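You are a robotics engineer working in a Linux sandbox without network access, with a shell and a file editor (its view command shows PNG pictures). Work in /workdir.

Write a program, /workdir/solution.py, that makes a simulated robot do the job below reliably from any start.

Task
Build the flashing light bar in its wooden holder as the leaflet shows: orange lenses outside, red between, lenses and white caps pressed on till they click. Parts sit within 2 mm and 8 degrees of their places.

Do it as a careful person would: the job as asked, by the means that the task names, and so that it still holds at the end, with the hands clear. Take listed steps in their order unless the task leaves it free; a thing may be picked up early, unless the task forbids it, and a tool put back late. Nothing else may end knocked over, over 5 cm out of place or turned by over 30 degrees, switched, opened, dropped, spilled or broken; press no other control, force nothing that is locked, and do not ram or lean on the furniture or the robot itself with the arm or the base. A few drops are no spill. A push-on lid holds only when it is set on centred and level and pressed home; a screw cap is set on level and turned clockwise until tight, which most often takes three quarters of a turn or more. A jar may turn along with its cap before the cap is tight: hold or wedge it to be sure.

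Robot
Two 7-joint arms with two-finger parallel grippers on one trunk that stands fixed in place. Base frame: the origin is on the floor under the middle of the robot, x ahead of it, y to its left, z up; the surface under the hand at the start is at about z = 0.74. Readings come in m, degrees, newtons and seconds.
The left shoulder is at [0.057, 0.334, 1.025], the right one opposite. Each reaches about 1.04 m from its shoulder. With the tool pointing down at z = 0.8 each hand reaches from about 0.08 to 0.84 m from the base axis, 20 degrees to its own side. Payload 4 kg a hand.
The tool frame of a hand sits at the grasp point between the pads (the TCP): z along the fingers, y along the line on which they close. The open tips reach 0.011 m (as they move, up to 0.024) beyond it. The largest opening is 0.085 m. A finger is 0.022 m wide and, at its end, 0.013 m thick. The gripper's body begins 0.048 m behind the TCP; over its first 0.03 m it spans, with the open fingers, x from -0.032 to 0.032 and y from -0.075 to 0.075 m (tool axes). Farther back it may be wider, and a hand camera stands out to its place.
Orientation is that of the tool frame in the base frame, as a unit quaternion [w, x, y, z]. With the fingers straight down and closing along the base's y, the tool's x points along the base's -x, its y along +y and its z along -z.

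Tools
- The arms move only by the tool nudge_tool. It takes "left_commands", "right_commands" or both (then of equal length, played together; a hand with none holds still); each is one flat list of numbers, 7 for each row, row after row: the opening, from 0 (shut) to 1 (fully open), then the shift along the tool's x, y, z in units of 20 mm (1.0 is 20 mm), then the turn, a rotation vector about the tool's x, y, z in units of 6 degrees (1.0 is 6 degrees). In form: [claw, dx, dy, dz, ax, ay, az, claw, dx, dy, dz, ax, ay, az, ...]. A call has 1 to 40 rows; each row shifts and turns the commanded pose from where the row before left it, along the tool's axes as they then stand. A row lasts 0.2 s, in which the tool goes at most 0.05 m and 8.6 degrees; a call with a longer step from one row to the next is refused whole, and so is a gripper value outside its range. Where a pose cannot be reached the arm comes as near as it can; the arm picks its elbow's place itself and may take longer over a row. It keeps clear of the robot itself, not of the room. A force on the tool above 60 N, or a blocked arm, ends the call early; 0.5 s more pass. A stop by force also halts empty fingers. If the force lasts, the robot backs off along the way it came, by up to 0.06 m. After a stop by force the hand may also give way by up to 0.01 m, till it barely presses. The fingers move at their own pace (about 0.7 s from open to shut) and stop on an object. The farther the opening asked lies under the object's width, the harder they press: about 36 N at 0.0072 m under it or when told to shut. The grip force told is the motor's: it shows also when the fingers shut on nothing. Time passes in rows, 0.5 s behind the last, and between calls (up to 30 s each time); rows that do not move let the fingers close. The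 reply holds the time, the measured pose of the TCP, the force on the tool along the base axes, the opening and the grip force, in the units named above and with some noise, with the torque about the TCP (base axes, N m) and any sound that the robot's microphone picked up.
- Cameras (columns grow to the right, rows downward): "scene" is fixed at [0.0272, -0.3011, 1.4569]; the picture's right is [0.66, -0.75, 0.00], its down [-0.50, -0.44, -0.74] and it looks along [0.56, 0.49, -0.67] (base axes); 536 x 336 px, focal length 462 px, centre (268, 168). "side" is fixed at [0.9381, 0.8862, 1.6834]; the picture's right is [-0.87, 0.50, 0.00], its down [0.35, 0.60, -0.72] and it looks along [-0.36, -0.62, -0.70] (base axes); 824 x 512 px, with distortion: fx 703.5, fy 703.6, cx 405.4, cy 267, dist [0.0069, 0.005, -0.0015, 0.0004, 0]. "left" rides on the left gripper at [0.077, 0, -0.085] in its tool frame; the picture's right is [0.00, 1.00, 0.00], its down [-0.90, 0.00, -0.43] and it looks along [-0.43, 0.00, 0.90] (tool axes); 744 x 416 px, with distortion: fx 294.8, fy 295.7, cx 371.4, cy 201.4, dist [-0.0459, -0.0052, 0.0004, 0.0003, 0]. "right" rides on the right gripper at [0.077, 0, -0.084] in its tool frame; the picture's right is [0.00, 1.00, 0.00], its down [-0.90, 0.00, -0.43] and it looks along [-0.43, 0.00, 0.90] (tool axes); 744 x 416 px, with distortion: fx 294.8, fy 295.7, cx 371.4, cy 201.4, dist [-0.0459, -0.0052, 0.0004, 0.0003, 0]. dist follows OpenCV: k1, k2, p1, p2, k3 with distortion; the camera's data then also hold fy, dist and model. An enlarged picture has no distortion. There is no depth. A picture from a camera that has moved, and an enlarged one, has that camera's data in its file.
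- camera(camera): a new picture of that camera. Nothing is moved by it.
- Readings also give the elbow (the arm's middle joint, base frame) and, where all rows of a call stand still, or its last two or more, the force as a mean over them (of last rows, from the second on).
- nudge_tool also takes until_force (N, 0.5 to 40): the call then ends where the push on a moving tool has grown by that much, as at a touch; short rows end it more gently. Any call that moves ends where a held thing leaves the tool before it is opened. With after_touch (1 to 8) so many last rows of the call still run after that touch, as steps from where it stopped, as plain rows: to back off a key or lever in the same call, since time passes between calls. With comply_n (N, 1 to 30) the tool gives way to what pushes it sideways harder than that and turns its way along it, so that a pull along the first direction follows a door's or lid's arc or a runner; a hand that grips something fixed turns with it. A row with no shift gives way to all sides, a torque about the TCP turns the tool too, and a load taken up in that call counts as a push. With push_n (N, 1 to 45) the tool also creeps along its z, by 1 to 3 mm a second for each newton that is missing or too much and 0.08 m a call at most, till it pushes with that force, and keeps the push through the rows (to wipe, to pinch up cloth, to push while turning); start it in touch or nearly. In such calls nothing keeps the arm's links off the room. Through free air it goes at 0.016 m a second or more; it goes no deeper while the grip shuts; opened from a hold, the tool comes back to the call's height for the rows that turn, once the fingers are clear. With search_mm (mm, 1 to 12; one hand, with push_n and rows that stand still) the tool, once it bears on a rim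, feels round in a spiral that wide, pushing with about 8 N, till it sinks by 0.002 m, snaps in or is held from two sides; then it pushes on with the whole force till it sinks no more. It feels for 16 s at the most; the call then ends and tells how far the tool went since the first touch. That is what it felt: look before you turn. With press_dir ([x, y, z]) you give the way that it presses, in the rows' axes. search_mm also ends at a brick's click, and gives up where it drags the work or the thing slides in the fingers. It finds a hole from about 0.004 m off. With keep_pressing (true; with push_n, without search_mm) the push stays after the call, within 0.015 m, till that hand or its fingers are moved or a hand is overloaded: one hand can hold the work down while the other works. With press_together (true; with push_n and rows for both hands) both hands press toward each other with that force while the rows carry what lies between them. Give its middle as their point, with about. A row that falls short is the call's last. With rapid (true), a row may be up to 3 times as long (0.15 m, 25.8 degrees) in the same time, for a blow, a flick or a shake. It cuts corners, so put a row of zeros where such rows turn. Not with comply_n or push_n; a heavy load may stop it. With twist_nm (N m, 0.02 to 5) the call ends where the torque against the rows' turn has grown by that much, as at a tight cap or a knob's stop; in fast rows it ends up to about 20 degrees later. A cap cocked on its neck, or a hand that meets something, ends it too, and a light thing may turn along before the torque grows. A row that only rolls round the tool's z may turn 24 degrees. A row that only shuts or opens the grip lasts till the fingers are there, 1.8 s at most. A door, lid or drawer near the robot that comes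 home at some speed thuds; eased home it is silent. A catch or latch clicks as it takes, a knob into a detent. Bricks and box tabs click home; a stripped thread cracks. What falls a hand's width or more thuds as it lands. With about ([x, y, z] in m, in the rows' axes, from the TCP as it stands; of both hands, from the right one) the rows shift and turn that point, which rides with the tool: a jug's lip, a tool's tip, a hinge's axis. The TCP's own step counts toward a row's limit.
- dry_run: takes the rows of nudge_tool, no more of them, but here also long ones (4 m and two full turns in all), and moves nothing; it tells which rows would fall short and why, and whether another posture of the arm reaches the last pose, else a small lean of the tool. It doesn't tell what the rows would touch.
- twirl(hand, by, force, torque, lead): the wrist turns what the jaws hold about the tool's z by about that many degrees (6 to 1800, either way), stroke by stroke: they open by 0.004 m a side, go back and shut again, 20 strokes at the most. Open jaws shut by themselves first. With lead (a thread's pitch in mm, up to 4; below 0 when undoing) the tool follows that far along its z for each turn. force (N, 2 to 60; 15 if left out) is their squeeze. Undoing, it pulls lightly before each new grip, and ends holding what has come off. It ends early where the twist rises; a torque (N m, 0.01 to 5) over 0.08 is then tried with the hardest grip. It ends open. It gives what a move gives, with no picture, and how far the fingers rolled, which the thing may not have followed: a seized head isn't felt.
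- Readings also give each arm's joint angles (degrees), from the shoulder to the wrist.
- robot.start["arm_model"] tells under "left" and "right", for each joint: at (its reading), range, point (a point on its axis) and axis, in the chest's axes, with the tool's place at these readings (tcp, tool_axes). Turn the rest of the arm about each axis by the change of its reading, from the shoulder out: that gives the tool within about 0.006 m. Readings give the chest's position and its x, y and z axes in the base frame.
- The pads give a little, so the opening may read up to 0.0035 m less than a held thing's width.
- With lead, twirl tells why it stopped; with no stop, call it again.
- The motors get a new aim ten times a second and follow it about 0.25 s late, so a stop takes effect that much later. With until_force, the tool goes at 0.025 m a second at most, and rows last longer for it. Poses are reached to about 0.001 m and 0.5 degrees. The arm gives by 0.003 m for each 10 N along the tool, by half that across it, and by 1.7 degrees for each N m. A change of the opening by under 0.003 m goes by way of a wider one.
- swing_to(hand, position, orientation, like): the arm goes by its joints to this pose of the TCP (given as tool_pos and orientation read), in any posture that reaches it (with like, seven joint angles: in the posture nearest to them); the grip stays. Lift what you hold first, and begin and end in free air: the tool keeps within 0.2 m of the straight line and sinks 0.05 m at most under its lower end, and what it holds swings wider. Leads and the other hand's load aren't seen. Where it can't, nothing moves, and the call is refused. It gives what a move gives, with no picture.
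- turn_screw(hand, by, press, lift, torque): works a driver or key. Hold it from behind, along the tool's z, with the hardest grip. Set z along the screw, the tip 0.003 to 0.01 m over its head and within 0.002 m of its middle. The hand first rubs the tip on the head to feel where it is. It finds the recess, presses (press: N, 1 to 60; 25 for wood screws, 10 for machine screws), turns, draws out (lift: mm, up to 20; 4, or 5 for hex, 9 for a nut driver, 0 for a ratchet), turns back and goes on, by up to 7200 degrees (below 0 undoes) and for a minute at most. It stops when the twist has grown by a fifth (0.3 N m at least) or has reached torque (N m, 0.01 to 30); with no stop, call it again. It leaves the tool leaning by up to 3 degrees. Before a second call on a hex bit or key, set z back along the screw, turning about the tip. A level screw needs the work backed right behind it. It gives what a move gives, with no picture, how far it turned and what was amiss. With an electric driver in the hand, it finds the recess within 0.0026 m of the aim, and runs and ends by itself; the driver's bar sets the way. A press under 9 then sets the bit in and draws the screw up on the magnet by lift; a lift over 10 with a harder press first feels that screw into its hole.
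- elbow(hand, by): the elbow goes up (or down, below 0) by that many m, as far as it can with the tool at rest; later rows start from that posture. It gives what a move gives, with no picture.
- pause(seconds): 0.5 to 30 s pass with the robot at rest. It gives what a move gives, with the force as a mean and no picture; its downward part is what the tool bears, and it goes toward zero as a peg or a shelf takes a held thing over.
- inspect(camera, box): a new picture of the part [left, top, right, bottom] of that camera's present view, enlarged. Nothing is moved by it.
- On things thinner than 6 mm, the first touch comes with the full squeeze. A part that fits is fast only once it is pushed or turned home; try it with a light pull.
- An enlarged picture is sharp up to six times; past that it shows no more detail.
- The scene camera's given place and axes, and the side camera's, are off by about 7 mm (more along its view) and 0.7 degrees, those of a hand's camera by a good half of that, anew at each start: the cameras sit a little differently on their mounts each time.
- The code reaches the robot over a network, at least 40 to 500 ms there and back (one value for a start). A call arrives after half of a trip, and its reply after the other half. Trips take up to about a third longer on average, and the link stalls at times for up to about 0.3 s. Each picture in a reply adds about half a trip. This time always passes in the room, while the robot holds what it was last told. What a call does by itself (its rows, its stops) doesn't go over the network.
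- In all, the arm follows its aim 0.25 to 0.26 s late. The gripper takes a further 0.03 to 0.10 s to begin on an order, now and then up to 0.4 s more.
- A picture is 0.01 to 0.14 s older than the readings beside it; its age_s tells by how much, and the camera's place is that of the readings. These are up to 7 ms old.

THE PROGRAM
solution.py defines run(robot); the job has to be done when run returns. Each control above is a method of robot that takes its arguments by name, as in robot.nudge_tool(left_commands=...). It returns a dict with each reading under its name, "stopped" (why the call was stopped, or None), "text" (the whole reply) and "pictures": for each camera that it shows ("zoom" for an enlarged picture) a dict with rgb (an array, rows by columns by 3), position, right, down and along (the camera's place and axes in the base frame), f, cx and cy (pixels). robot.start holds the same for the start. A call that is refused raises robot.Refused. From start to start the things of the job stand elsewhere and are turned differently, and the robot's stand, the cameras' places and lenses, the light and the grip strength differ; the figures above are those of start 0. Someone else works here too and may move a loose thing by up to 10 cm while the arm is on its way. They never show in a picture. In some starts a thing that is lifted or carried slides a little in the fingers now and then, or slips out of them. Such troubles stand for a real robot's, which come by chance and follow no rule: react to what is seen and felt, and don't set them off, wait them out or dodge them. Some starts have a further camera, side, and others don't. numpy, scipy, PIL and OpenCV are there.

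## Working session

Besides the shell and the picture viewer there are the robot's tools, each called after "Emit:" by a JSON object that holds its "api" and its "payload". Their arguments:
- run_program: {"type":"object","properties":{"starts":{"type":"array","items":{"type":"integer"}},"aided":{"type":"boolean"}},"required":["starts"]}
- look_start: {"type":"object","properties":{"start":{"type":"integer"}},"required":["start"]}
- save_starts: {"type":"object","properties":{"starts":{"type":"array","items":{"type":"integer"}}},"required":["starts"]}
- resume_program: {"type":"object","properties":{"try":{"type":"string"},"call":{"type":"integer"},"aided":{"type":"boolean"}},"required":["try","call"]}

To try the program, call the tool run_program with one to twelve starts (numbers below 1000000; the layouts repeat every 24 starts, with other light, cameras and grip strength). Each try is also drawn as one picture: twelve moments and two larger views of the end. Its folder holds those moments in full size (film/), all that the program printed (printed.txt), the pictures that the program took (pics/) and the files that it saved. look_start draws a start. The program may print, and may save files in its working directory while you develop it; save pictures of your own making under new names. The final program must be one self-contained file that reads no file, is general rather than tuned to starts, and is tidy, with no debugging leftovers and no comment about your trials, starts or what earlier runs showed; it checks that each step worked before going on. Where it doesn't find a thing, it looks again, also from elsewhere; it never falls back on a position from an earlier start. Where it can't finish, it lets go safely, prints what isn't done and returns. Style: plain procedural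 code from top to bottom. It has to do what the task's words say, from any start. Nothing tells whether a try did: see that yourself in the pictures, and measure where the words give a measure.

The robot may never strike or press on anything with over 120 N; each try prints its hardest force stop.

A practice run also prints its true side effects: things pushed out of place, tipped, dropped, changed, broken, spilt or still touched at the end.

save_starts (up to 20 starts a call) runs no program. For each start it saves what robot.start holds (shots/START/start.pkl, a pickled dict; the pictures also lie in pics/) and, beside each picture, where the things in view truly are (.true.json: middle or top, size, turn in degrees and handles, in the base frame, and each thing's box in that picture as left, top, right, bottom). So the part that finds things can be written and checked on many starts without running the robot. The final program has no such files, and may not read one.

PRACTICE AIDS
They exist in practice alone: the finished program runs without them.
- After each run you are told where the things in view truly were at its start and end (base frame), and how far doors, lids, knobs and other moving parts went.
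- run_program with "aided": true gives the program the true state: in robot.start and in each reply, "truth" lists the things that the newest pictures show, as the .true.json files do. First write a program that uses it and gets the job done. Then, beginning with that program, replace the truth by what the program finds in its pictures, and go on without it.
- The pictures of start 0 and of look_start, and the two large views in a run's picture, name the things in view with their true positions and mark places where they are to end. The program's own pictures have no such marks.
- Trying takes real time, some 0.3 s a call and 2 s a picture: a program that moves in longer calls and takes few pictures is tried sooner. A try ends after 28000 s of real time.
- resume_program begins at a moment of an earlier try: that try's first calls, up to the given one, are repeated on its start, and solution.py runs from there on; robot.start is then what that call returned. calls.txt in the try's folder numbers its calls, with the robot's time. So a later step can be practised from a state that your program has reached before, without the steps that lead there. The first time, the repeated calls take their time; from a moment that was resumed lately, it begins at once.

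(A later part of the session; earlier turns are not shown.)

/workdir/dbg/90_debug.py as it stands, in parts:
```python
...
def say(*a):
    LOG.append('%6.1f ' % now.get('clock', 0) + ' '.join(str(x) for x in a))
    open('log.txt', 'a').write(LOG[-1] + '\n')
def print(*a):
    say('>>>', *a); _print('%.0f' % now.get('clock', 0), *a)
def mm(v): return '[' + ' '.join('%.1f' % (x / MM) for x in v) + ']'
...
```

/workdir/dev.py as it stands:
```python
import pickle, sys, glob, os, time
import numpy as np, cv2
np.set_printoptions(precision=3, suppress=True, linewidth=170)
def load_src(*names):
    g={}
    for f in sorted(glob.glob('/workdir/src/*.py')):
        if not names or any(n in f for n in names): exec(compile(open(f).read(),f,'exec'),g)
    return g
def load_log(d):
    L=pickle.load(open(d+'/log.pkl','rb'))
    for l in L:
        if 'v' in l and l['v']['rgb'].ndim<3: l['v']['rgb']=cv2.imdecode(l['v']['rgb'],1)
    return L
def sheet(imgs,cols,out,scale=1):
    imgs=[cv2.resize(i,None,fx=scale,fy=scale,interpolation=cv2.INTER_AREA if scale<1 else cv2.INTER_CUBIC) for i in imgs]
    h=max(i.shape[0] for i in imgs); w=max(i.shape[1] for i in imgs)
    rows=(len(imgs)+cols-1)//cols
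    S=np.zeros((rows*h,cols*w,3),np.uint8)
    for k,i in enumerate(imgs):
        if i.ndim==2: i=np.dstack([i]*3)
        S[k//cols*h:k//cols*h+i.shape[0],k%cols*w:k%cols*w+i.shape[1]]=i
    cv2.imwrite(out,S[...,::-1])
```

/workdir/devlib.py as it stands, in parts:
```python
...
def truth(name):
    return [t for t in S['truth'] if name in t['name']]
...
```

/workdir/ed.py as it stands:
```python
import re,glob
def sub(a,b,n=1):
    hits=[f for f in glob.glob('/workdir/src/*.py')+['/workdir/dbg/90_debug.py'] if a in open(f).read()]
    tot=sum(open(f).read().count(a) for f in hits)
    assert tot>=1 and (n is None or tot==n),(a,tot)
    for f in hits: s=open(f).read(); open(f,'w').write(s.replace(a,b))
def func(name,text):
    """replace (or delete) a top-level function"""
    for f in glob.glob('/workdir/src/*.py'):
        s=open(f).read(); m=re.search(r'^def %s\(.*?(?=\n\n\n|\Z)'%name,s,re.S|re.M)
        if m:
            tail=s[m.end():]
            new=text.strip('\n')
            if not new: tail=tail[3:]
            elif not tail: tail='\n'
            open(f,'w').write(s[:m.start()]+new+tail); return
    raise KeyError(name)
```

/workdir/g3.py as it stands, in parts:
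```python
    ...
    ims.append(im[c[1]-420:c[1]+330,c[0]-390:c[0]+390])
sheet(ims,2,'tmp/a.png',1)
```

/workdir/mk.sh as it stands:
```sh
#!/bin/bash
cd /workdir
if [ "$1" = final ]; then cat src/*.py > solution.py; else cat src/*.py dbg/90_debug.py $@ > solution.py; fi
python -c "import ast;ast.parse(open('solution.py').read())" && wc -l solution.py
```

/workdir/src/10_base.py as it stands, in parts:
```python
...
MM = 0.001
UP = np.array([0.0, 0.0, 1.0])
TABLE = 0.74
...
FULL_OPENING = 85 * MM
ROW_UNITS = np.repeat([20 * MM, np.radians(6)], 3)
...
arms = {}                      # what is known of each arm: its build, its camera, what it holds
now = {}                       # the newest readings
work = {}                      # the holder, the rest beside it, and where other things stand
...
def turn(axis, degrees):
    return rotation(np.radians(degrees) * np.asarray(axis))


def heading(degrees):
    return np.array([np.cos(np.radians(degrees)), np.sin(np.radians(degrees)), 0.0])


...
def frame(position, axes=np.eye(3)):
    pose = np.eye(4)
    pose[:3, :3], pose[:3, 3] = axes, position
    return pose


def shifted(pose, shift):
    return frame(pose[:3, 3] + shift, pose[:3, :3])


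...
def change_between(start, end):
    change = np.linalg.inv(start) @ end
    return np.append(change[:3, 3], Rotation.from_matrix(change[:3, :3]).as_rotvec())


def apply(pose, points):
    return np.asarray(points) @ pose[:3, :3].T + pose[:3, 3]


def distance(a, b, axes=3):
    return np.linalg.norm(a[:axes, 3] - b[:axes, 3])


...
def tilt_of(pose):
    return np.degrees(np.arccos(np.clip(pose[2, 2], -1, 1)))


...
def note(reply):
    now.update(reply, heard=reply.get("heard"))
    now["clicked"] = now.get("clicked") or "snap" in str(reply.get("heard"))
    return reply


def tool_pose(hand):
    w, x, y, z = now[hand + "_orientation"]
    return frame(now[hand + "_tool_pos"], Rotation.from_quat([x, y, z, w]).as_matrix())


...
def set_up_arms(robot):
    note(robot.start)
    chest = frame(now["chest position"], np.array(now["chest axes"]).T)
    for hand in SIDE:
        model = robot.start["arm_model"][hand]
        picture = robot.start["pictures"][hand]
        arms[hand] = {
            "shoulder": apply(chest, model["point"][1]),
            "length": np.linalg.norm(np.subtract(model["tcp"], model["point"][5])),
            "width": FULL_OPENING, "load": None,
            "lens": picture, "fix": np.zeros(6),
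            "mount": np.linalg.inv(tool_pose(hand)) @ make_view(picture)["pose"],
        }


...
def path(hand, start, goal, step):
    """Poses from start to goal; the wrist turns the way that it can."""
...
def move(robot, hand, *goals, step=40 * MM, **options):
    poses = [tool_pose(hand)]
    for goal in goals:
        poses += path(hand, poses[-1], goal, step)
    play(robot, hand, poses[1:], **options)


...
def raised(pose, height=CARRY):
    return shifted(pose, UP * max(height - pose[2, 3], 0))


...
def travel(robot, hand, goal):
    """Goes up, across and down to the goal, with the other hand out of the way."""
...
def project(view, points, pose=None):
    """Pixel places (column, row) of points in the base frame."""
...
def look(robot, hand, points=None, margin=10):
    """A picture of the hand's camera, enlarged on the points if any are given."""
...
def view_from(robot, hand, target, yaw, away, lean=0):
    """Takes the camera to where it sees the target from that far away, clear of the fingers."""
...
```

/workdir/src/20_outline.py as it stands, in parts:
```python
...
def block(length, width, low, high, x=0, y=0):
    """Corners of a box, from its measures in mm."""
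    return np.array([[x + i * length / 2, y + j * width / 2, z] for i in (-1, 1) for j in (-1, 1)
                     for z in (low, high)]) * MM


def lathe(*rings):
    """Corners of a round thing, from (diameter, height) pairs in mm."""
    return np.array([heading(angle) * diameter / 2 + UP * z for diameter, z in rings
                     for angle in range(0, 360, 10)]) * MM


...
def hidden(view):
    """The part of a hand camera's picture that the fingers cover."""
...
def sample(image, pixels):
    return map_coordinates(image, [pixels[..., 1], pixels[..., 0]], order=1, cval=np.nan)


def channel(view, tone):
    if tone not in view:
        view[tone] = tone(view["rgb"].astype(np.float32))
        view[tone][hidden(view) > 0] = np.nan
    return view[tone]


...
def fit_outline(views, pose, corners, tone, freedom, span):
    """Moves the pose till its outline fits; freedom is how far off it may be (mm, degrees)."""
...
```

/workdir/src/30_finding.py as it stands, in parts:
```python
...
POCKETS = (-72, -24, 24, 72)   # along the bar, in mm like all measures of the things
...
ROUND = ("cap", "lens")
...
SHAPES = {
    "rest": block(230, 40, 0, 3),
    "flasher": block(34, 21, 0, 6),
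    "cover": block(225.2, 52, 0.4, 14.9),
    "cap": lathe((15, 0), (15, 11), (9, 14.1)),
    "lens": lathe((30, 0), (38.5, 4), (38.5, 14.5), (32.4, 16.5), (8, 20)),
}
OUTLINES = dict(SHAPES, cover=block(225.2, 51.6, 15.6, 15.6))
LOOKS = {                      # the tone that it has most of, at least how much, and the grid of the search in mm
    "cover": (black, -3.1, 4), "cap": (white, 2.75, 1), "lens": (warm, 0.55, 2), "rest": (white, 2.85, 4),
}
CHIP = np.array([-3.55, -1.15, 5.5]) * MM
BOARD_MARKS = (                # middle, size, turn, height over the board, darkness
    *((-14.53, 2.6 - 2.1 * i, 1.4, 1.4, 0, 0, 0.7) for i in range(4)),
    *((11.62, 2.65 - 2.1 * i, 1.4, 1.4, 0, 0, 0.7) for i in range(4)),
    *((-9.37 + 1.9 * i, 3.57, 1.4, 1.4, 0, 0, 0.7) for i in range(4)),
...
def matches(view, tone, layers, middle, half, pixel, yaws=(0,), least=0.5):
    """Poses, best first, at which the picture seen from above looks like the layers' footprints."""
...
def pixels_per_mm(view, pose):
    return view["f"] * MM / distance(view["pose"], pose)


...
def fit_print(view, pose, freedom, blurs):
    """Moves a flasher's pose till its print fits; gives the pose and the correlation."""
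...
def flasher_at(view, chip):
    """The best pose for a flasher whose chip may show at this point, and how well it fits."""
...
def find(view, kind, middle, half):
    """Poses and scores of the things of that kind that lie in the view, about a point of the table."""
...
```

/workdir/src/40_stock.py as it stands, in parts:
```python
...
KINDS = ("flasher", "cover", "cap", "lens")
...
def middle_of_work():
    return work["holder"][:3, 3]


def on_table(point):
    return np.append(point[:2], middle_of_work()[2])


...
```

```bash
cd /workdir && cat > dbg/x3.py <<'E'

rng = np.random.default_rng(int(time.time() * 1000) % 100000)
def nearest_truth(name, point):
    ts = [t for t in now.get('truth') or [] if all(w in t['name'] for w in name.split())]
    return min(ts, key=lambda t: np.linalg.norm(np.array(t['centre']) - point), default=None)
def drop(robot, hand, goal):
    arm = arms[hand]; part = arm['load']['part']
    move(robot, hand, raised(tool_pose(hand)))
    poses = path(hand, tool_pose(hand), raised(goal), 40 * MM)[:36]
    k = rng.integers(len(poses))
    steps = [tool_pose(hand)] + poses
    rows = [[(arm['width'] if i < k else arm['load']['width'] + .012) / FULL_OPENING, *change_between(a, b).round(6) / ROW_UNITS] for i, (a, b) in enumerate(zip(steps, steps[1:]))]
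    note(robot.nudge_tool(**{hand + '_commands': np.ravel(rows).tolist()}))
    arm['load'] = None; arm['width'] = FULL_OPENING
    spot = poses[min(k + 1, len(poses) - 1)][:3, 3]
    view_from(robot, hand, on_table(spot), 0, 0.3)
    look(robot, hand, on_table(spot) + block(230, 360, 0, 0), 0)
    others = [p['pose'][:3, 3] for p in parts if p is not part and p['name'] == part['name']] + work['upset']
    ts = [t for t in now['truth'] if all(w in t['name'] for w in part['name'].split()) and all(np.linalg.norm((np.array(t['centre']) - o)[:2]) > .012 for o in others) and t['centre'][1] < middle_of_work()[1] + .27]
    t = min(ts, key=lambda t: np.linalg.norm(np.array(t['centre']) - spot), default=None)
    say('DROP', part['name'], 'at', mm(spot - middle_of_work()), t and (mm(np.array(t['centre']) - middle_of_work()), t['yaw'], t['tilt']))
    if not t: return None
    c = np.array(t['centre'])
    if t['tilt'] > 5 or c[2] > TABLE + .012:
        work['upset'].append(c)
        for yaw in (30, 150):
            view_from(robot, hand, c, yaw, 0.16)
            look(robot, hand, c + block(*((50, 50, -10, 10) if part['kind'] != 'cover' else (240, 240, 0, 0))), 30)
        return None
    return frame(on_table(c), turn(UP, t['yaw']))
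_fit_in = fit_in
def fit_in(robot, hand, seat, goal):
    load = arms[hand]['load']; part = load['part']
    if part['kind'] == 'cover' and (part.get('drops') or rng.random() < .5):
        return _fit_in(robot, hand, seat, goal)
    travel(robot, hand, raised(tool_pose(hand)))
    pose = drop(robot, hand, goal @ np.linalg.inv(load['grip']))
    part['drops'] = part.get('drops', 0) + 1
    if pose is not None: part['pose'] = pose
    if pose is None or part['drops'] >= 2 and part['kind'] != 'cover':
        seat['part'] = part; part['seat'] = seat
        if pose is None: part['pose'] = frame(work['upset'][-1] - UP * .005) if work['upset'] else part['pose']
def review(robot, seats): return True
_gtk = get_to_know
def get_to_know(robot):
    _gtk(robot); work['upset'] = []
STEPS = (STEPS[1], STEPS[2], STEPS[3], STEPS[0])
E
./mk.sh dbg/x3.py
```

```text
1381 solution.py
```

Emit:
{"api": "run_program", "payload": {"starts": [48,51,54,58], "aided": true}}

```text
start 48: the program ran to its end; ended at 739 s after 330 calls; force stops 0; side effects: none; picture: runs/022_start48/film.png
truly, at the start (base frame, m): flasher unit middle [0.513, -0.011, 0.743], turned 75.0 degrees; flasher unit middle [0.511, 0.308, 0.743], turned 83.0 degrees; flasher unit middle [0.579, 0.31, 0.743], turned -54.0 degrees; flasher unit middle [0.689, 0.218, 0.743], turned -155.0 degrees; black front cover middle [0.674, 0.064, 0.748], turned 83.0 degrees; white post cap middle [0.519, 0.255, 0.747], turned -63.0 degrees; white post cap middle [0.552, 0.267, 0.747], turned -91.0 degrees; orange lens middle [0.461, -0.085, 0.75], turned -69.0 degrees; red lens middle [0.436, 0.006, 0.75], turned -78.0 degrees; red lens middle [0.638, -0.157, 0.75], turned -104.0 degrees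; orange lens middle [0.541, -0.137, 0.75], turned -85.0 degrees; teal round cell middle [0.5, 0.395, 0.751], turned -90.0 degrees; red signal lamp middle [0.44, 0.41, 0.752], turned -89.0 degrees; yellow t-shirt middle [0.529, -0.375, 0.778]; teal round cell middle [0.55, 0.395, 0.751], turned -90.0 degrees; green signal lamp middle [0.44, 0.46, 0.752], turned -85.0 degrees
truly, at the end (base frame, m): flasher unit middle [0.564, 0.03, 0.757], turned 175.0 degrees; flasher unit middle [0.597, 0.025, 0.758], turned -6.0 degrees; flasher unit middle [0.557, 0.128, 0.759], turned 137.0 degrees; flasher unit middle [0.6, 0.158, 0.757], turned -77.0 degrees; black front cover middle [0.641, 0.059, 0.752], turned 90.0 degrees; white post cap middle [0.516, 0.262, 0.747], turned -56.0 degrees; white post cap middle [0.576, -0.027, 0.761], turned -13.0 degrees; orange lens middle [0.395, -0.054, 0.75], turned -116.0 degrees; red lens middle [0.598, 0.091, 0.767], turned 25.0 degrees; red lens middle [0.539, -0.151, 0.76], turned -98.0 degrees; orange lens middle [0.528, -0.103, 0.75], turned -86.0 degrees; grey back plate middle [0.575, 0.055, 0.763], turned -90.0 degrees; yellow t-shirt middle [0.529, -0.375, 0.778]; spacer sleeve middle [0.63, 0.358, 0.756], turned -90.0 degrees; grey basket middle [0.62, -0.38, 0.77], turned -90.0 degrees; teal round cell middle [0.55, 0.395, 0.751], turned -90.0 degrees
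735 The light bar is built.
738 verdict [('cover', 0), ('cap', -104), ('cap', 104), ('orange lens', -72), ('red lens', -24), ('red lens', 24), ('orange lens', 72), ('flasher', -72), ('flasher', -24), ('flasher', 24), ('flasher', 72)]

start 51: the program ran to its end; ended at 656 s after 328 calls; force stops 0; side effects: none; picture: runs/022_start51/film.png
truly, at the start (base frame, m): flasher unit middle [0.66, 0.309, 0.743], turned 148.0 degrees; flasher unit middle [0.548, 0.121, 0.743], turned -180.0 degrees; flasher unit middle [0.487, 0.352, 0.743], turned -161.0 degrees; flasher unit middle [0.739, 0.169, 0.743], turned 11.0 degrees; black front cover middle [0.712, 0.013, 0.748], turned -93.0 degrees; white post cap middle [0.596, 0.277, 0.747], turned -102.0 degrees; white post cap middle [0.687, 0.182, 0.747], turned -79.0 degrees; orange lens middle [0.519, -0.065, 0.75], turned -106.0 degrees; red lens middle [0.512, 0.005, 0.75], turned -78.0 degrees; red lens middle [0.696, -0.162, 0.75], turned -66.0 degrees; orange lens middle [0.596, -0.149, 0.75], turned -89.0 degrees; red signal lamp middle [0.49, 0.41, 0.752], turned -89.0 degrees; teal round cell middle [0.55, 0.395, 0.751], turned -90.0 degrees; green signal lamp middle [0.49, 0.46, 0.752], turned -85.0 degrees; teal round cell middle [0.6, 0.395, 0.751], turned -90.0 degrees; blue relay middle [0.497, 0.512, 0.758], turned -95.0 degrees
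truly, at the end (base frame, m): flasher unit middle [0.649, 0.224, 0.743], turned -180.0 degrees; flasher unit middle [0.722, 0.193, 0.743], turned 170.0 degrees; flasher unit middle [0.633, 0.057, 0.773], turned -93.0 degrees; flasher unit middle [0.65, 0.097, 0.773], turned -70.0 degrees; black front cover middle [0.626, 0.055, 0.762], turned -90.0 degrees; white post cap middle [0.588, 0.223, 0.747], turned 31.0 degrees; white post cap middle [0.704, 0.013, 0.747], turned 118.0 degrees; orange lens middle [0.515, 0.005, 0.75], turned -71.0 degrees; red lens middle [0.562, 0.061, 0.75], turned -103.0 degrees; red lens middle [0.635, 0.011, 0.78], turned -53.0 degrees; orange lens middle [0.615, -0.196, 0.75], turned 68.0 degrees; grey back plate middle [0.626, 0.055, 0.763], turned -90.0 degrees; yellow t-shirt middle [0.579, -0.375, 0.778]; spacer sleeve middle [0.68, 0.359, 0.756], turned -90.0 degrees; leaflet middle [0.922, 0.054, 0.873], turned -101.0 degrees; teal round cell middle [0.6, 0.395, 0.751], turned -90.0 degrees
119 Trouble: the cover is not where it was seen
653 The light bar is built.
656 verdict [('cover', 0), ('cap', -104), ('cap', 104), ('orange lens', -72), ('red lens', -24), ('red lens', 24), ('orange lens', 72), ('flasher', -72), ('flasher', -24), ('flasher', 24), ('flasher', 72)]

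start 54: the program ran to its end; ended at 545 s after 240 calls; force stops 0; side effects: bar lens1 on the floor; picture: runs/022_start54/film.png
truly, at the start (base frame, m): flasher unit middle [0.563, -0.017, 0.743], turned -24.0 degrees; flasher unit middle [0.59, 0.137, 0.743], turned -42.0 degrees; flasher unit middle [0.757, 0.117, 0.743], turned 54.0 degrees; flasher unit middle [0.489, 0.174, 0.743], turned -145.0 degrees; black front cover middle [0.743, -0.105, 0.748], turned -88.0 degrees; white post cap middle [0.711, 0.119, 0.747], turned -55.0 degrees; white post cap middle [0.59, 0.073, 0.747], turned -89.0 degrees; orange lens middle [0.504, -0.195, 0.75], turned -104.0 degrees; red lens middle [0.519, -0.112, 0.75], turned -119.0 degrees; red lens middle [0.671, -0.298, 0.75], turned 155.0 degrees; orange lens middle [0.556, -0.304, 0.75], turned -119.0 degrees; red signal lamp middle [0.49, 0.26, 0.752], turned -89.0 degrees; teal round cell middle [0.55, 0.245, 0.751], turned -90.0 degrees; green signal lamp middle [0.49, 0.31, 0.752], turned -85.0 degrees; teal round cell middle [0.6, 0.245, 0.751], turned -90.0 degrees; blue relay middle [0.497, 0.362, 0.758], turned -95.0 degrees
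truly, at the end (base frame, m): flasher unit middle [0.563, -0.017, 0.743], turned -24.0 degrees; flasher unit middle [0.59, 0.137, 0.743], turned -42.0 degrees; flasher unit middle [0.757, 0.117, 0.743], turned 54.0 degrees; flasher unit middle [0.489, 0.174, 0.743], turned -145.0 degrees; black front cover middle [0.682, -0.094, 0.755], turned -90.0 degrees; white post cap middle [0.616, -0.136, 0.769], turned -101.0 degrees; white post cap middle [0.592, 0.053, 0.747], turned -87.0 degrees; orange lens middle [0.859, -0.19, 0.01], turned 167.0 degrees; red lens middle [0.56, -0.063, 0.75], turned 110.0 degrees; red lens middle [0.639, -0.161, 0.771], turned 138.0 degrees; orange lens middle [0.565, -0.151, 0.75], turned 140.0 degrees; grey back plate middle [0.625, -0.095, 0.763], turned -90.0 degrees; blue relay middle [0.497, 0.362, 0.758], turned -95.0 degrees; yellow fuse carrier middle [0.497, 0.41, 0.752], turned -86.0 degrees; brown probe block middle [0.497, 0.455, 0.752], turned -92.0 degrees; green signal lamp middle [0.49, 0.31, 0.752], turned -85.0 degrees
402 Trouble: the orange lens is not where it was seen
541 Not done: orange lens, flasher, flasher, flasher, flasher
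544 verdict [('cover', 0), ('cap', -104), ('cap', 104), ('orange lens', -72), ('red lens', -24), ('red lens', 24), ('orange lens', 72), ('flasher', -72), ('flasher', -24), ('flasher', 24), ('flasher', 72)]

start 58: the program ran to its end; ended at 525 s after 266 calls; force stops 0; side effects: none; picture: runs/022_start58/film.png
truly, at the start (base frame, m): flasher unit middle [0.406, 0.093, 0.743], turned 118.0 degrees; flasher unit middle [0.514, 0.301, 0.743], turned 26.0 degrees; flasher unit middle [0.443, 0.349, 0.743], turned -14.0 degrees; flasher unit middle [0.645, 0.219, 0.743], turned -117.0 degrees; black front cover middle [0.649, -0.074, 0.748], turned 93.0 degrees; white post cap middle [0.597, 0.234, 0.747], turned 133.0 degrees; white post cap middle [0.525, 0.285, 0.747], turned -59.0 degrees; orange lens middle [0.489, -0.088, 0.75], turned -89.0 degrees; red lens middle [0.47, -0.029, 0.75], turned -94.0 degrees; red lens middle [0.568, -0.15, 0.75], turned -135.0 degrees; orange lens middle [0.453, -0.162, 0.75], turned -74.0 degrees; yellow t-shirt middle [0.529, -0.375, 0.778]; teal round cell middle [0.5, 0.395, 0.751], turned -90.0 degrees; red signal lamp middle [0.44, 0.41, 0.752], turned -89.0 degrees; teal round cell middle [0.55, 0.395, 0.751], turned -90.0 degrees; grey basket middle [0.62, -0.38, 0.77], turned -90.0 degrees
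truly, at the end (base frame, m): flasher unit middle [0.439, 0.07, 0.746], turned 165.0 degrees; flasher unit middle [0.51, 0.103, 0.743], turned -106.0 degrees; flasher unit middle [0.552, 0.156, 0.758], turned -72.0 degrees; flasher unit middle [0.584, 0.009, 0.765], turned -94.0 degrees; black front cover middle [0.632, -0.02, 0.755], turned 91.0 degrees; white post cap middle [0.581, 0.123, 0.761], turned 138.0 degrees; white post cap middle [0.618, 0.211, 0.747], turned -107.0 degrees; orange lens middle [0.474, -0.092, 0.75], turned -73.0 degrees; red lens middle [0.455, 0.003, 0.75], turned 85.0 degrees; red lens middle [0.548, -0.213, 0.75], turned 108.0 degrees; orange lens middle [0.575, 0.082, 0.767], turned 51.0 degrees; grey back plate middle [0.575, 0.055, 0.763], turned -90.0 degrees; yellow t-shirt middle [0.529, -0.375, 0.778]; spacer sleeve middle [0.63, 0.358, 0.756], turned -90.0 degrees; grey basket middle [0.62, -0.38, 0.77], turned -90.0 degrees; teal round cell middle [0.55, 0.395, 0.751], turned -90.0 degrees
292 Trouble: the orange lens is not where it was seen
521 The light bar is built.
525 verdict [('cover', 0), ('cap', -104), ('cap', 104), ('orange lens', -72), ('red lens', -24), ('red lens', 24), ('orange lens', 72), ('flasher', -72), ('flasher', -24), ('flasher', 24), ('flasher', 72)]
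```

```bash
cd /workdir && grep -h "DROP" runs/022_start*/log.txt | cut -c8-150; python3 - <<'E'
from dev import *
ims=[]
for s in (48,51,54,58):
    L=load_log('runs/022_start%d'%s)
    for k,l in enumerate(L):
        if l['tag']=='drop' and k>0 and L[k-1]['tag']=='drop' and k+1<len(L) and L[k+1]['tag']=='drop' and L[k+1]['v']['f']>900:
            im=l['v']['rgb'].copy(); im=im[:,130:-130].copy(); cv2.putText(im,'%d/%d'%(s,k),(5,35),0,1.2,(255,255,0),2); ims.append(im)
sheet(ims,6,'tmp/a.png',.55)
E
```

```text
DROP cover at [-0.7 -0.0 84.6] ('[61.0 4.0 14.6]', 91.0, 15)
DROP cap at [0.1 103.7 84.6] ('[-21.0 176.0 6.6]', 23.0, 90)
DROP cap at [-0.1 -104.0 84.6] ('[1.0 -82.0 20.6]', -13.0, 87)
DROP orange lens at [-0.1 -71.6 84.6] ('[-180.0 -109.0 9.6]', -116.0, 180)
DROP red lens at [0.0 23.7 84.6] ('[22.0 36.0 27.6]', 24.0, 139)
DROP orange lens at [-23.9 -115.0 84.3] ('[-53.0 -199.0 9.6]', -82.0, 0)
DROP orange lens at [-30.3 -83.2 85.0] ('[-47.0 -158.0 9.6]', -86.0, 0)
DROP red lens at [41.3 -151.2 84.7] ('[61.0 -203.0 9.6]', -99.0, 0)
DROP red lens at [12.2 -59.9 84.7] ('[-36.0 -206.0 19.6]', -98.0, 90)
DROP flasher at [0.1 71.5 84.6] ('[22.0 185.0 2.6]', 104.0, 0)
DROP flasher at [-34.9 169.4 84.6] ('[-40.0 182.0 2.6]', 29.0, 0)
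DROP flasher at [88.5 142.9 86.0] ('[109.0 162.0 2.6]', -158.0, 0)
DROP flasher at [11.1 81.0 84.6] ('[25.0 103.0 16.6]', -77.0, 0)
DROP flasher at [2.9 45.8 84.7] ('[-18.0 73.0 18.6]', 137.0, 10)
DROP flasher at [-0.0 -24.1 84.6] ('[-7.0 -26.0 18.6]', 179.0, 11)
DROP flasher at [2.4 -55.2 84.6] ('[22.0 -30.0 17.6]', -6.0, 17)
DROP cap at [0.4 104.2 85.3] ('[-9.1 156.1 7.3]', -94.0, 0)
DROP cap at [0.4 104.3 85.3] ('[-37.1 168.1 7.3]', 31.0, 180)
DROP cap at [5.1 -83.1 85.2] ('[15.9 -49.9 37.3]', -136.0, 0)
DROP red lens at [0.1 23.7 85.3] ('[-63.1 6.1 10.3]', -103.0, 180)
DROP orange lens at [-0.3 -73.3 85.3] ('[-110.1 -49.9 10.3]', -71.0, 180)
DROP red lens at [46.5 -151.4 85.9] ('[88.9 -243.9 10.3]', -64.0, 0)
DROP red lens at [-0.1 -24.0 85.3] None
DROP orange lens at [-24.8 -78.4 85.7] ('[-10.1 -250.9 10.3]', 68.0, 180)
DROP flasher at [-41.2 139.3 85.2] ('[-63.1 175.1 3.3]', -118.0, 0)
DROP flasher at [3.3 103.6 85.1] ('[2.9 151.1 3.3]', 179.0, 0)
DROP flasher at [16.0 159.2 85.2] ('[29.9 190.1 3.3]', 152.0, 0)
DROP flasher at [20.6 154.9 85.4] ('[23.9 168.1 3.3]', -178.0, 0)
DROP flasher at [8.1 30.9 85.3] ('[24.9 42.1 33.3]', -70.0, 0)
DROP flasher at [-0.1 -23.6 85.3] ('[7.9 2.1 33.3]', -93.0, 0)
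DROP flasher at [81.9 105.9 85.3] ('[96.9 138.1 3.3]', 170.0, 0)
DROP cover at [-2.6 0.0 84.9] ('[57.0 1.2 14.9]', -90.0, 17)
DROP cap at [0.3 103.7 84.9] ('[-33.0 148.2 6.9]', -87.0, 180)
DROP cap at [-0.3 -103.9 84.9] ('[-9.0 -40.8 28.9]', -101.0, 0)
DROP orange lens at [-0.2 -72.8 84.9] ('[234.0 -94.8 -730.1]', 167.0, 0)
DROP orange lens at [-0.2 -71.9 84.9] ('[-61.0 -48.8 9.9]', 156.0, 180)
DROP red lens at [-0.1 -24.2 84.9] ('[-65.0 32.2 9.9]', 110.0, 180)
DROP red lens at [23.5 -89.9 84.8] ('[78.0 -162.8 9.9]', 127.0, 0)
DROP red lens at [13.2 -7.0 84.9] ('[14.0 -65.8 30.9]', 138.0, 36)
DROP cover at [18.3 -32.1 84.2] ('[55.9 -74.8 14.3]', 91.0, 15)
DROP cap at [-0.0 104.0 84.3] ('[42.9 156.2 6.3]', -107.0, 180)
DROP cap at [8.5 2.8 84.4] ('[-8.1 74.2 20.3]', -30.0, 90)
DROP orange lens at [-49.2 -130.8 84.4] ('[-86.1 -128.8 9.3]', -78.0, 0)
DROP red lens at [-0.0 24.3 84.3] ('[-120.1 -51.8 9.3]', 85.0, 180)
DROP red lens at [-4.2 -131.9 84.3] ('[-27.1 -267.8 9.3]', 108.0, 175)
DROP orange lens at [-28.7 -90.6 84.4] ('[-101.1 -146.8 9.3]', -73.0, 0)
DROP orange lens at [-0.0 71.9 84.3] ('[-0.1 27.2 26.3]', 51.0, 157)
DROP flasher at [-0.0 72.6 84.3] ('[-19.1 102.2 18.3]', -74.0, 11)
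DROP flasher at [-35.3 163.4 84.8] ('[-41.1 185.2 2.3]', -19.0, 0)
DROP flasher at [-7.8 56.9 84.6] ('[-65.1 48.2 2.3]', -106.0, 180)
DROP flasher at [-96.5 11.2 84.3] ('[-136.1 15.2 5.3]', 165.0, 15)
DROP flasher at [0.0 -71.5 84.3] ('[8.9 -45.8 24.3]', -94.0, 0)Traceback (most recent call last):
  File "<stdin>", line 8, in <module>
  File "/workdir/dev.py", line 16, in sheet
    h=max(i.shape[0] for i in imgs); w=max(i.shape[1] for i in imgs)
ValueError: max() iterable argument is empty
```

View /workdir/tmp/a.png

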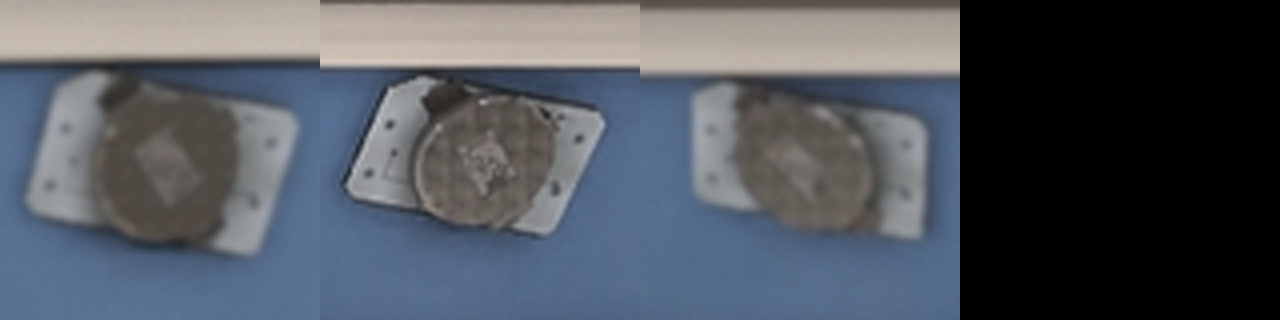

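```bash
cd /workdir && python3 - <<'E'
from dev import *
ims=[]
for s in (48,51,54,58):
    L=load_log('runs/022_start%d'%s)
    for k,l in enumerate(L):
        if l['tag']=='drop' and L[k-1]['tag']=='drop' and L[k-2]['tag']!='drop':
            im=l['v']['rgb']; h,w=im.shape[:2]; im=im[40:-40,w//2-h//2+40:w//2+h//2-40].copy(); cv2.putText(im,'%d/%d'%(s,k),(5,35),0,1.2,(255,255,0),2); ims.append(im)
sheet(ims,8,'tmp/a.png',.58)
E
```

```text
(no output)
```

View /workdir/tmp/a.png

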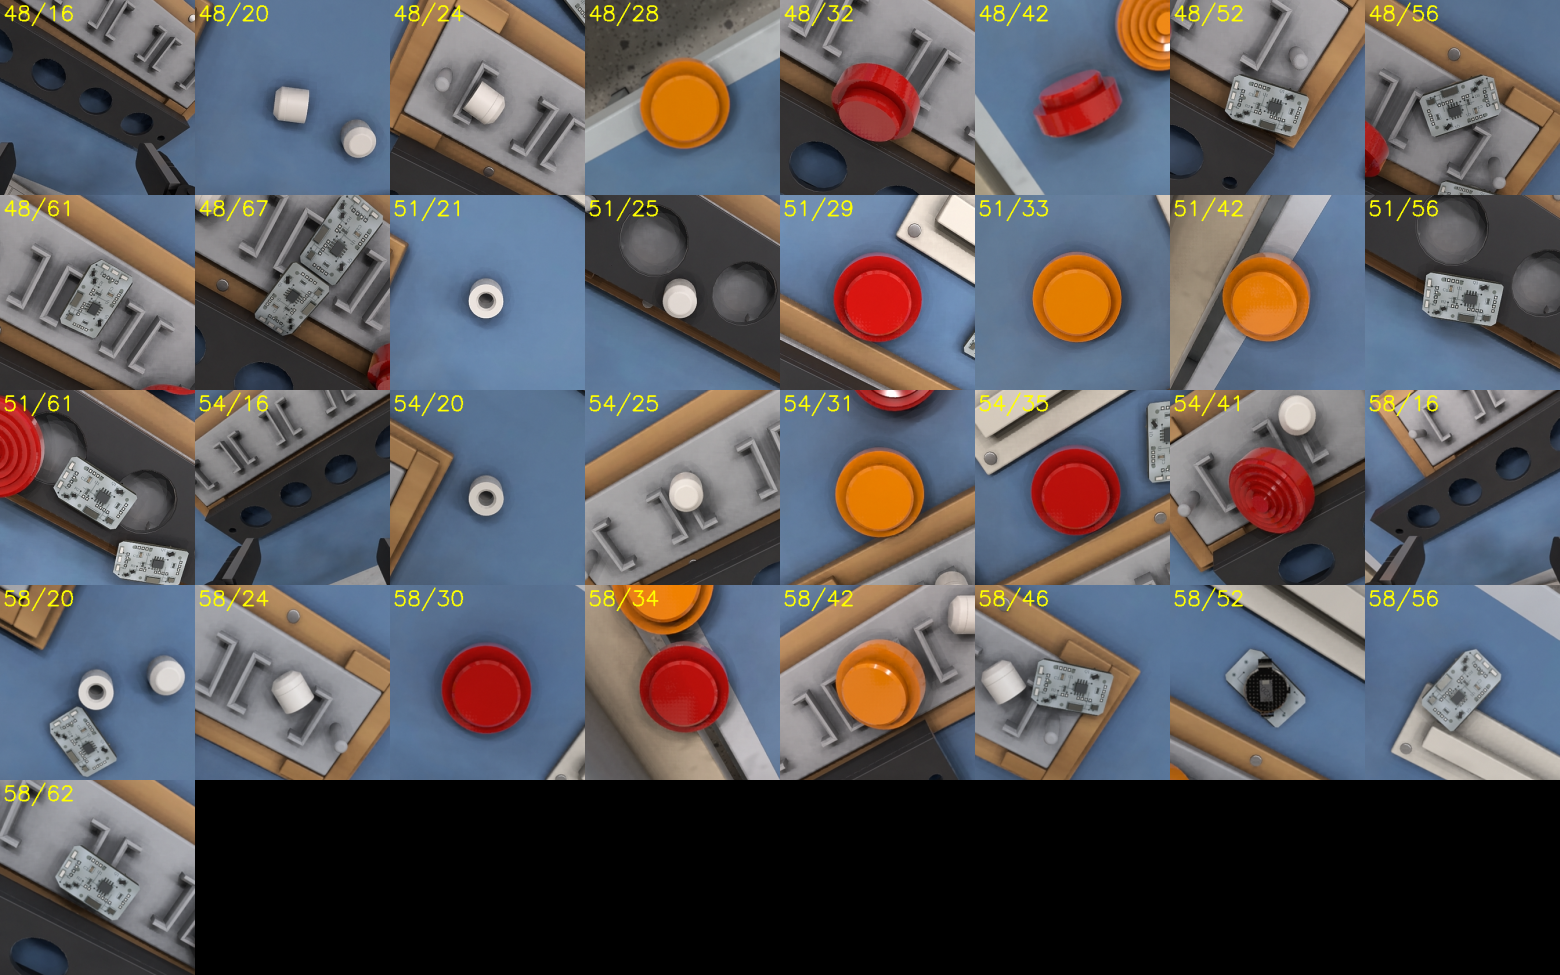

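```bash
cd /workdir
cat > t2.py <<'E'
from dev import *
g=load_src(); globals().update({k:v for k,v in g.items() if not k.startswith('__')})
L=load_log('runs/021_start32'); work.update(pickle.load(open('runs/021_start32/work.pkl','rb')))
v=L[23]['v']; p=find(v,'flasher',middle_of_work()+[-.1,.19,0],(.03,.03))[0][0]
v=L[24]['v']; middle=p[:3,3]
chips = matches(v, dark, [(lathe((6, CHIP[2] / MM)), 1)], middle, (.025,.025), 0.7 * MM)
print(apply(p,CHIP),[c[:3,3] for c in chips])
for c in chips: print(flasher_at(v,c[:3,3]+UP*CHIP[2])[1])
r=fit_print(v,p,(4,4,8,25,25,15),(1.,)); print(r[1]); r=fit_print(v,r[0],(3,3,8,15,15,8),(.5,.25)); print(r[1],change_between(p,r[0]))
print([ (j['range'],j['at']) if isinstance(j,dict) else j for j in []])
S=pickle.load(open('shots/0/start.pkl','rb')); print(S['arm_model']['left']['range'],S['arm_model']['right']['range'], S['arm_model']['left']['point'], S['arm_model']['left']['tcp'])
E
python3 t2.py
```

```text
[0.501 0.127 0.752] [array([0.503, 0.128, 0.751])]
0
0.5963492525895713
0.5231766744297801 [ 0.002  0.001  0.001 -0.006 -0.003  0.004]
[]
[[-175.0, 175.0], [-126.0, 126.0], [-175.0, 175.0], [2.0, 145.0], [-175.0, 175.0], [-117.0, 117.0], [-175.0, 175.0]] [[-175.0, 175.0], [-126.0, 126.0], [-175.0, 175.0], [2.0, 145.0], [-175.0, 175.0], [-117.0, 117.0], [-175.0, 175.0]] [[0.06, 0.33, -0.1284], [0.0568, 0.3343, 0.0], [0.1669, 0.4248, 0.1549], [0.2788, 0.5057, 0.3137], [0.4597, 0.4028, 0.3003], [0.5525, 0.3527, 0.2914], [0.5526, 0.3525, 0.1239]] [0.5527, 0.3524, -0.0181]
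```

```bash
cd /workdir && cat > t3.py <<'E'
from dev import *
g=load_src(); globals().update({k:v for k,v in g.items() if not k.startswith('__')})
# interior cues on close views and survey views, upright vs overturned
def cue(view,kind,pose):
    rings=np.arange(0,13.1,.25) if kind=='lens' else np.arange(0,4.6,.25)
    z=18.5 if kind=='lens' else 14
    pts=np.array([lathe((2*r,z)) for r in rings])
    v=sample(np.log(view['rgb'].astype(np.float32).mean(-1)+10),project(view,apply(pose,pts)))
    if kind=='cap': return np.nanmedian(v[:8])-np.nanmedian(sample(np.log(view['rgb'].astype(np.float32).mean(-1)+10),project(view,apply(pose,lathe((10,13.5))))))
    return np.nanmedian(np.nanstd(gaussian_filter1d(v,1,axis=0)-gaussian_filter1d(v,6,axis=0),axis=0))
import collections
R=collections.defaultdict(list)
for d in ['022_start%d'%s for s in (48,51,54,58)]+['021_start%d'%s for s in (24,30,33,34,35)]:
    L=load_log('runs/'+d); H=L[-1]['holder']
    for k,l in enumerate(L):
        v=l['v']
        if l['tag'] not in ('drop','look_again','survey'): continue
        for t in l['truth']:
            kind='lens' if 'lens' in t['name'] else 'cap' if 'post cap' in t['name'] else None
            c=np.array(t['centre'])
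            if not kind or c[2]>.752 or 10<t['tilt']<170 or c[2]<.7: continue
            px=project(v,c); ppm=pixels_per_mm(v,frame(c))
            if not(20*ppm<px[0]<744-20*ppm and 20*ppm<px[1]<416-20*ppm) or hidden(v)[int(px[1]),int(px[0])]: continue
            if len(R[kind,t['tilt']>90,ppm>3])>25: continue
            f=find(v,kind,np.append(c[:2],H[2,3]),(.008,.008))
            R[kind,t['tilt']>90,ppm>3].append((round(cue(v,kind,f[0][0]),3),round(f[0][1],2)) if f else None)
for k in sorted(R): print(k,'missed',R[k].count(None),'cue',np.array(sorted(x[0] for x in R[k] if x)),'min score',min(x[1] for x in R[k] if x))
E
time python3 t3.py
```

```text
('cap', False, np.False_) missed 0 cue [0.008 0.022 0.023 0.029 0.03  0.032 0.033 0.034 0.036 0.037 0.037 0.038 0.04  0.043 0.043 0.044 0.044 0.046 0.047 0.048 0.048 0.05  0.053 0.054 0.054 0.054] min score 0.92
('cap', False, np.True_) missed 0 cue [0.003 0.02  0.024 0.027 0.028 0.031 0.032 0.032 0.034 0.037 0.037 0.038 0.039 0.039 0.039 0.039 0.04  0.041 0.042 0.044 0.047 0.049 0.049 0.061 0.072 0.072] min score 0.96
('cap', True, np.False_) missed 0 cue [-1.684 -1.401 -1.251 -1.201 -1.143 -1.078 -1.074 -1.052 -1.034 -1.028 -1.022 -0.837 -0.826 -0.823 -0.819 -0.804 -0.801 -0.757 -0.744 -0.735 -0.719] min score 0.88
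('cap', True, np.True_) missed 0 cue [-1.281 -1.233 -1.211 -1.127 -0.788 -0.782 -0.764] min score 0.97
('lens', False, np.False_) missed 0 cue [0.036 0.044 0.046 0.048 0.049 0.049 0.049 0.053 0.054 0.055 0.061 0.063 0.064 0.065 0.066 0.067 0.068 0.072 0.072 0.078 0.079 0.08  0.082 0.085 0.112 0.124] min score 0.78
('lens', False, np.True_) missed 0 cue [0.078 0.081 0.082 0.083 0.083 0.085 0.086 0.087 0.088 0.091 0.092 0.102 0.112 0.115 0.123 0.127 0.128 0.128 0.131 0.132 0.135 0.135 0.139 0.14  0.159 0.188] min score 0.76
('lens', True, np.False_) missed 2 cue [0.003 0.003 0.003 0.003 0.003 0.003 0.003 0.003 0.003 0.003 0.004 0.004 0.004 0.004 0.004 0.004 0.004 0.004 0.004 0.005 0.005 0.006 0.007 0.007] min score 0.72
('lens', True, np.True_) missed 4 cue [0.002 0.003 0.003 0.003 0.003 0.003 0.004 0.004 0.004 0.005 0.005 0.005 0.005 0.006 0.014 0.026] min score 0.72
real	0m30.366s
user	0m29.741s
sys	0m0.772s
```

```bash
cd /workdir && cp -r src tmp/src_021 && python3 - <<'E'
from ed import *
sub('''OUTLINES = dict(SHAPES, cover=block(225.2, 51.6, 15.6, 15.6))
LOOKS = {                      # the tone that it has most of, at least how much, and the grid of the search in mm
    "cover": (black, -3.1, 4), "cap": (white, 2.75, 1), "lens": (warm, 0.55, 2), "rest": (white, 2.85, 4),
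}
''','''OUTLINES = dict(SHAPES, cover=block(225.2, 51.6, 15.6, 15.6))
LOOKS = {                      # the tone that it has most of, at least how much, and the grid of the search in mm
    "cover": (black, -3.1, 4), "cap": (white, 2.75, 1), "lens": (warm, 0.55, 2), "rest": (white, 2.85, 4),
}
OVERTURNED = turn([1, 0, 0], 180)
ROUND_ATTITUDES = [np.eye(3), OVERTURNED] + [turn(heading(way), 90) for way in range(0, 360, 45)]
COIN_CELL = lathe((20, 0), (20, 2))
''')
func('find','''
def face_up(view, kind, pose):
    """Whether the upper face of a round part is its top: a lens's has rings, a cap's has no hole."""
    z = SHAPES[kind][:, 2].max() / MM * (pose[2, 2] > 0)
    rings = np.array([lathe((diameter, z - diameter / 10 * (pose[2, 2] > 0))) for diameter in np.arange(0, 24, 0.5)])
    shades = sample(np.log(view["rgb"].mean(-1) + 10), project(view, apply(pose, rings)))
    if kind == "cap":
        return np.median(shades[:8]) > np.median(shades[20]) - 0.3
    return np.median(np.std(gaussian_filter1d(shades, 1, axis=0) - gaussian_filter1d(shades, 6, axis=0), axis=0)) > 0.02


def fit_lying(view, kind, place, attitude, loose):
    """Fits the outline of a thing that has this attitude at a place of the table, or loosely so anywhere above it."""
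    tone, least, pixel = LOOKS[kind]
    body, span = SHAPES[kind] @ attitude.T, 2 + 2 * pixel
    inner = frame(-(body.max(0) + body.min(0)) / 2, attitude)
    pose = shifted(place, UP * np.ptp(body[:, 2]) / 2)
    sight = view["pose"][:3, 3] - pose[:3, 3]
    pose = shifted(pose, sight / sight[2] * 12 * MM * loose)
    freedom = (10, 10, 12, 20, 20, 20) if loose else (span, span, 0.3, 0.2, 0.2, 4 + 16 * (attitude[2, 2] < 0.5))
    pose, score = fit_outline([view], pose, apply(inner, OUTLINES[kind]), tone, freedom, span)
    inside = sample(channel(view, tone), project(view, apply(pose, apply(inner, OUTLINES[kind]) * 0.8)))
    return pose @ inner, score * ((inside > least).mean() >= 0.5)


def thing_at(view, kind, place, fallen):
    """The best pose for a thing that may show at this place, and how well it fits."""
    fits = []
    for loose in (False, True)[:1 + fallen]:
        for attitude in ROUND_ATTITUDES if fallen and kind in ROUND else [np.eye(3)]:
            pose, score = fit_lying(view, kind, place, attitude, loose)
            if kind not in ROUND or abs(pose[2, 2]) < 0.9 or face_up(view, kind, pose) == (pose[2, 2] > 0):
                fits.append((pose, score - 0.08 * loose - 0.04 * (abs(pose[2, 2]) < 0.9)))
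            if fits and fits[-1][1] > 0.92:
                return fits[-1]
    return max(fits, key=lambda fit: fit[1], default=(place, 0))


def find(view, kind, middle, half, fallen=False):
    """Poses and scores of the things of that kind that stand in the view about a point, or have fallen there."""
    if kind == "flasher":
        chips = matches(view, dark, [(lathe((6, CHIP[2] / MM)), 1)], middle, half, 0.7 * MM)
        fits = [flasher_at(view, chip[:3, 3] + UP * CHIP[2]) for chip in chips]
        return sorted((fit for fit in fits if fit[1] > 0.66), key=lambda fit: -fit[1])
    tone, least, pixel = LOOKS[kind]
    corners, fits = OUTLINES[kind], []
    layers = [(corners, 1)] + [(lathe((31, 0)) + [x * MM, 0, 0], 0) for x in POCKETS if kind == "cover"]
    for place in matches(view, tone, layers, middle, half, pixel * MM, [0] if kind in ROUND else range(-180, 0, 6)):
        inside = sample(channel(view, tone), project(view, apply(place, corners * [0.8, 0.8, 0] + corners.max(0) * UP * 0.8)))
        if (inside > least).mean() >= 0.4 and all(distance(place, other) > 12 * MM for other, _ in fits):
            fit = thing_at(view, kind, place, fallen)
            if fit[1] > 0.7:
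                fits.append(fit)
    return sorted(fits, key=lambda fit: -fit[1])
''')
E
cat > t4.py <<'E'
from dev import *
g=load_src(); globals().update({k:v for k,v in g.items() if not k.startswith('__')})
ims=[]
for s in (48,51,54,58):
    L=load_log('runs/022_start%d'%s); H=L[-1]['holder']
    for k,l in enumerate(L):
        if l['tag']=='drop' and L[k-1]['tag']=='drop' and L[k-2]['tag']!='drop':
            v=l['v']; t=min(l['truth'],key=lambda t:np.linalg.norm(project(v,np.array(t['centre']))-[372,208])+999*('plate' in t['name']))
            kind=[x for x in KINDS if x in t['name']][0]; c=np.array(t['centre'])
            if kind not in sys.argv[1:]: continue
            out='%d/%d %s z%.0f t%d |'%(s,k,kind,(c[2]-.74)/MM,t['tilt'])
            for j in (k-1,k,k+1):
                v=L[j]['v']; t0=time.process_time()
                f=[x for x in find(v,kind,np.append(c[:2],H[2,3]),(.025,.025),True)]
                mid=lambda p:apply(p,UP*SHAPES[kind][:,2].max()/2)
                f=min(f,key=lambda x:np.linalg.norm(mid(x[0])-c),default=None)
                out+=' %s t%3.0f q%.2f %.0fs|'%(np.round((mid(f[0])-c)/MM).astype(int),tilt_of(f[0]),f[1],time.process_time()-t0) if f else '  none %.0fs|'%(time.process_time()-t0)
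                if j==k:
                    im=v['rgb'].copy()
                    if f:
                        for p in project(v,apply(f[0],SHAPES[kind])): cv2.circle(im,tuple(p.astype(int)),1,(0,255,0),-1)
                    ims.append(im[40:-40,204:540] if kind!='cover' else im)
            print(out)
sheet(ims,8 if kind!='cover' else 3,'tmp/a.png',.58)
E
time python3 t4.py cap lens cover
```

```text
48/16 cover z15 t15 | [-4  0  2] t  2 q0.75 1s| [-2  1  1] t  5 q0.76 1s| [ 0  0 -1] t 15 q0.90 1s|
48/20 cap z7 t90 | [0 0 1] t 90 q0.93 0s| [0 0 1] t 90 q0.96 0s| [0 0 1] t 90 q0.96 0s|
48/24 cap z21 t87 | [-2  0  6] t 87 q0.88 4s| [-1  0  5] t 82 q0.84 3s| [0 0 3] t 89 q0.74 4s|
48/28 lens z10 t180 |  none 0s| [ 0  0 -1] t179 q0.91 2s| [1 1 1] t176 q0.92 2s|
48/32 lens z28 t139 | [ 2  0 -4] t144 q0.76 2s|  none 2s|  none 0s|
48/42 lens z20 t90 | [ 1 -1 -3] t 93 q0.76 1s| [ 1  0 -2] t 95 q0.76 1s|  none 2s|
51/21 cap z7 t180 | [0 0 0] t180 q0.96 0s| [-1  0  0] t180 q1.00 0s| [0 1 0] t180 q0.98 0s|
51/25 cap z37 t0 | [ 1  0 -1] t  5 q0.92 3s| [1 0 0] t  2 q0.92 3s| [ 0  0 -1] t  2 q0.92 3s|
51/29 lens z10 t180 | [0 1 0] t180 q1.00 0s| [-1  0  0] t179 q0.92 2s| [ 0  0 -1] t179 q0.92 2s|
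51/33 lens z10 t180 | [0 0 0] t180 q0.90 1s| [0 1 0] t179 q0.92 2s| [ 1  0 -1] t179 q0.92 2s|
51/42 lens z10 t180 | [0 1 0] t180 q0.96 0s| [ 0 -1  0] t180 q0.82 2s| [1 0 0] t180 q0.93 0s|
54/16 cover z15 t17 | [-1 -1 -7] t  1 q0.77 1s| [-3 -1  1] t  5 q0.75 1s| [ 1 -4  6] t 16 q0.81 1s|
54/20 cap z7 t180 | [0 0 0] t180 q0.96 0s| [0 0 0] t180 q1.00 0s| [1 0 0] t180 q1.00 0s|
54/25 cap z29 t0 | [ 1  0 -3] t  4 q0.92 2s| [0 0 0] t  2 q0.92 1s|  none 2s|
54/31 lens z10 t180 | [-1 -1  0] t180 q0.93 0s| [0 0 0] t178 q0.92 1s| [-1 -1  2] t 33 q0.88 2s|
54/35 lens z10 t180 | [-1 -2  5] t177 q0.92 2s| [-1  1 -1] t179 q0.92 2s| [0 0 0] t178 q0.92 2s|
54/41 lens z31 t36 | [-1  0  3] t110 q0.81 1s|  none 2s| [2 2 7] t114 q0.71 2s|
58/16 cover z15 t15 | [-2  0  0] t  2 q0.74 1s| [-2 -1  2] t  3 q0.75 1s| [ 0 -1  0] t 16 q0.78 1s|
58/20 cap z7 t180 | [0 0 1] t180 q1.00 2s| [0 0 1] t180 q0.99 2s| [0 0 1] t180 q0.98 2s|
58/24 cap z21 t90 | [1 0 8] t 16 q0.87 2s| [ 0 -1  5] t 89 q0.88 2s| [1 0 4] t 88 q0.87 2s|
58/30 lens z10 t180 |  none 0s| [ 0 -1 -1] t180 q0.92 2s| [ 0  0 -1] t180 q0.92 2s|
58/34 lens z10 t175 | [1 1 1] t180 q0.89 2s| [ 0 -1  1] t 33 q0.88 2s| [0 0 0] t174 q0.91 2s|
58/42 lens z27 t157 | [-1  1  4] t156 q0.72 2s| [-1  1  0] t156 q0.80 2s| [0 1 0] t156 q0.83 2s|
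real	1m43.071s
user	1m42.936s
sys	0m0.264s
```

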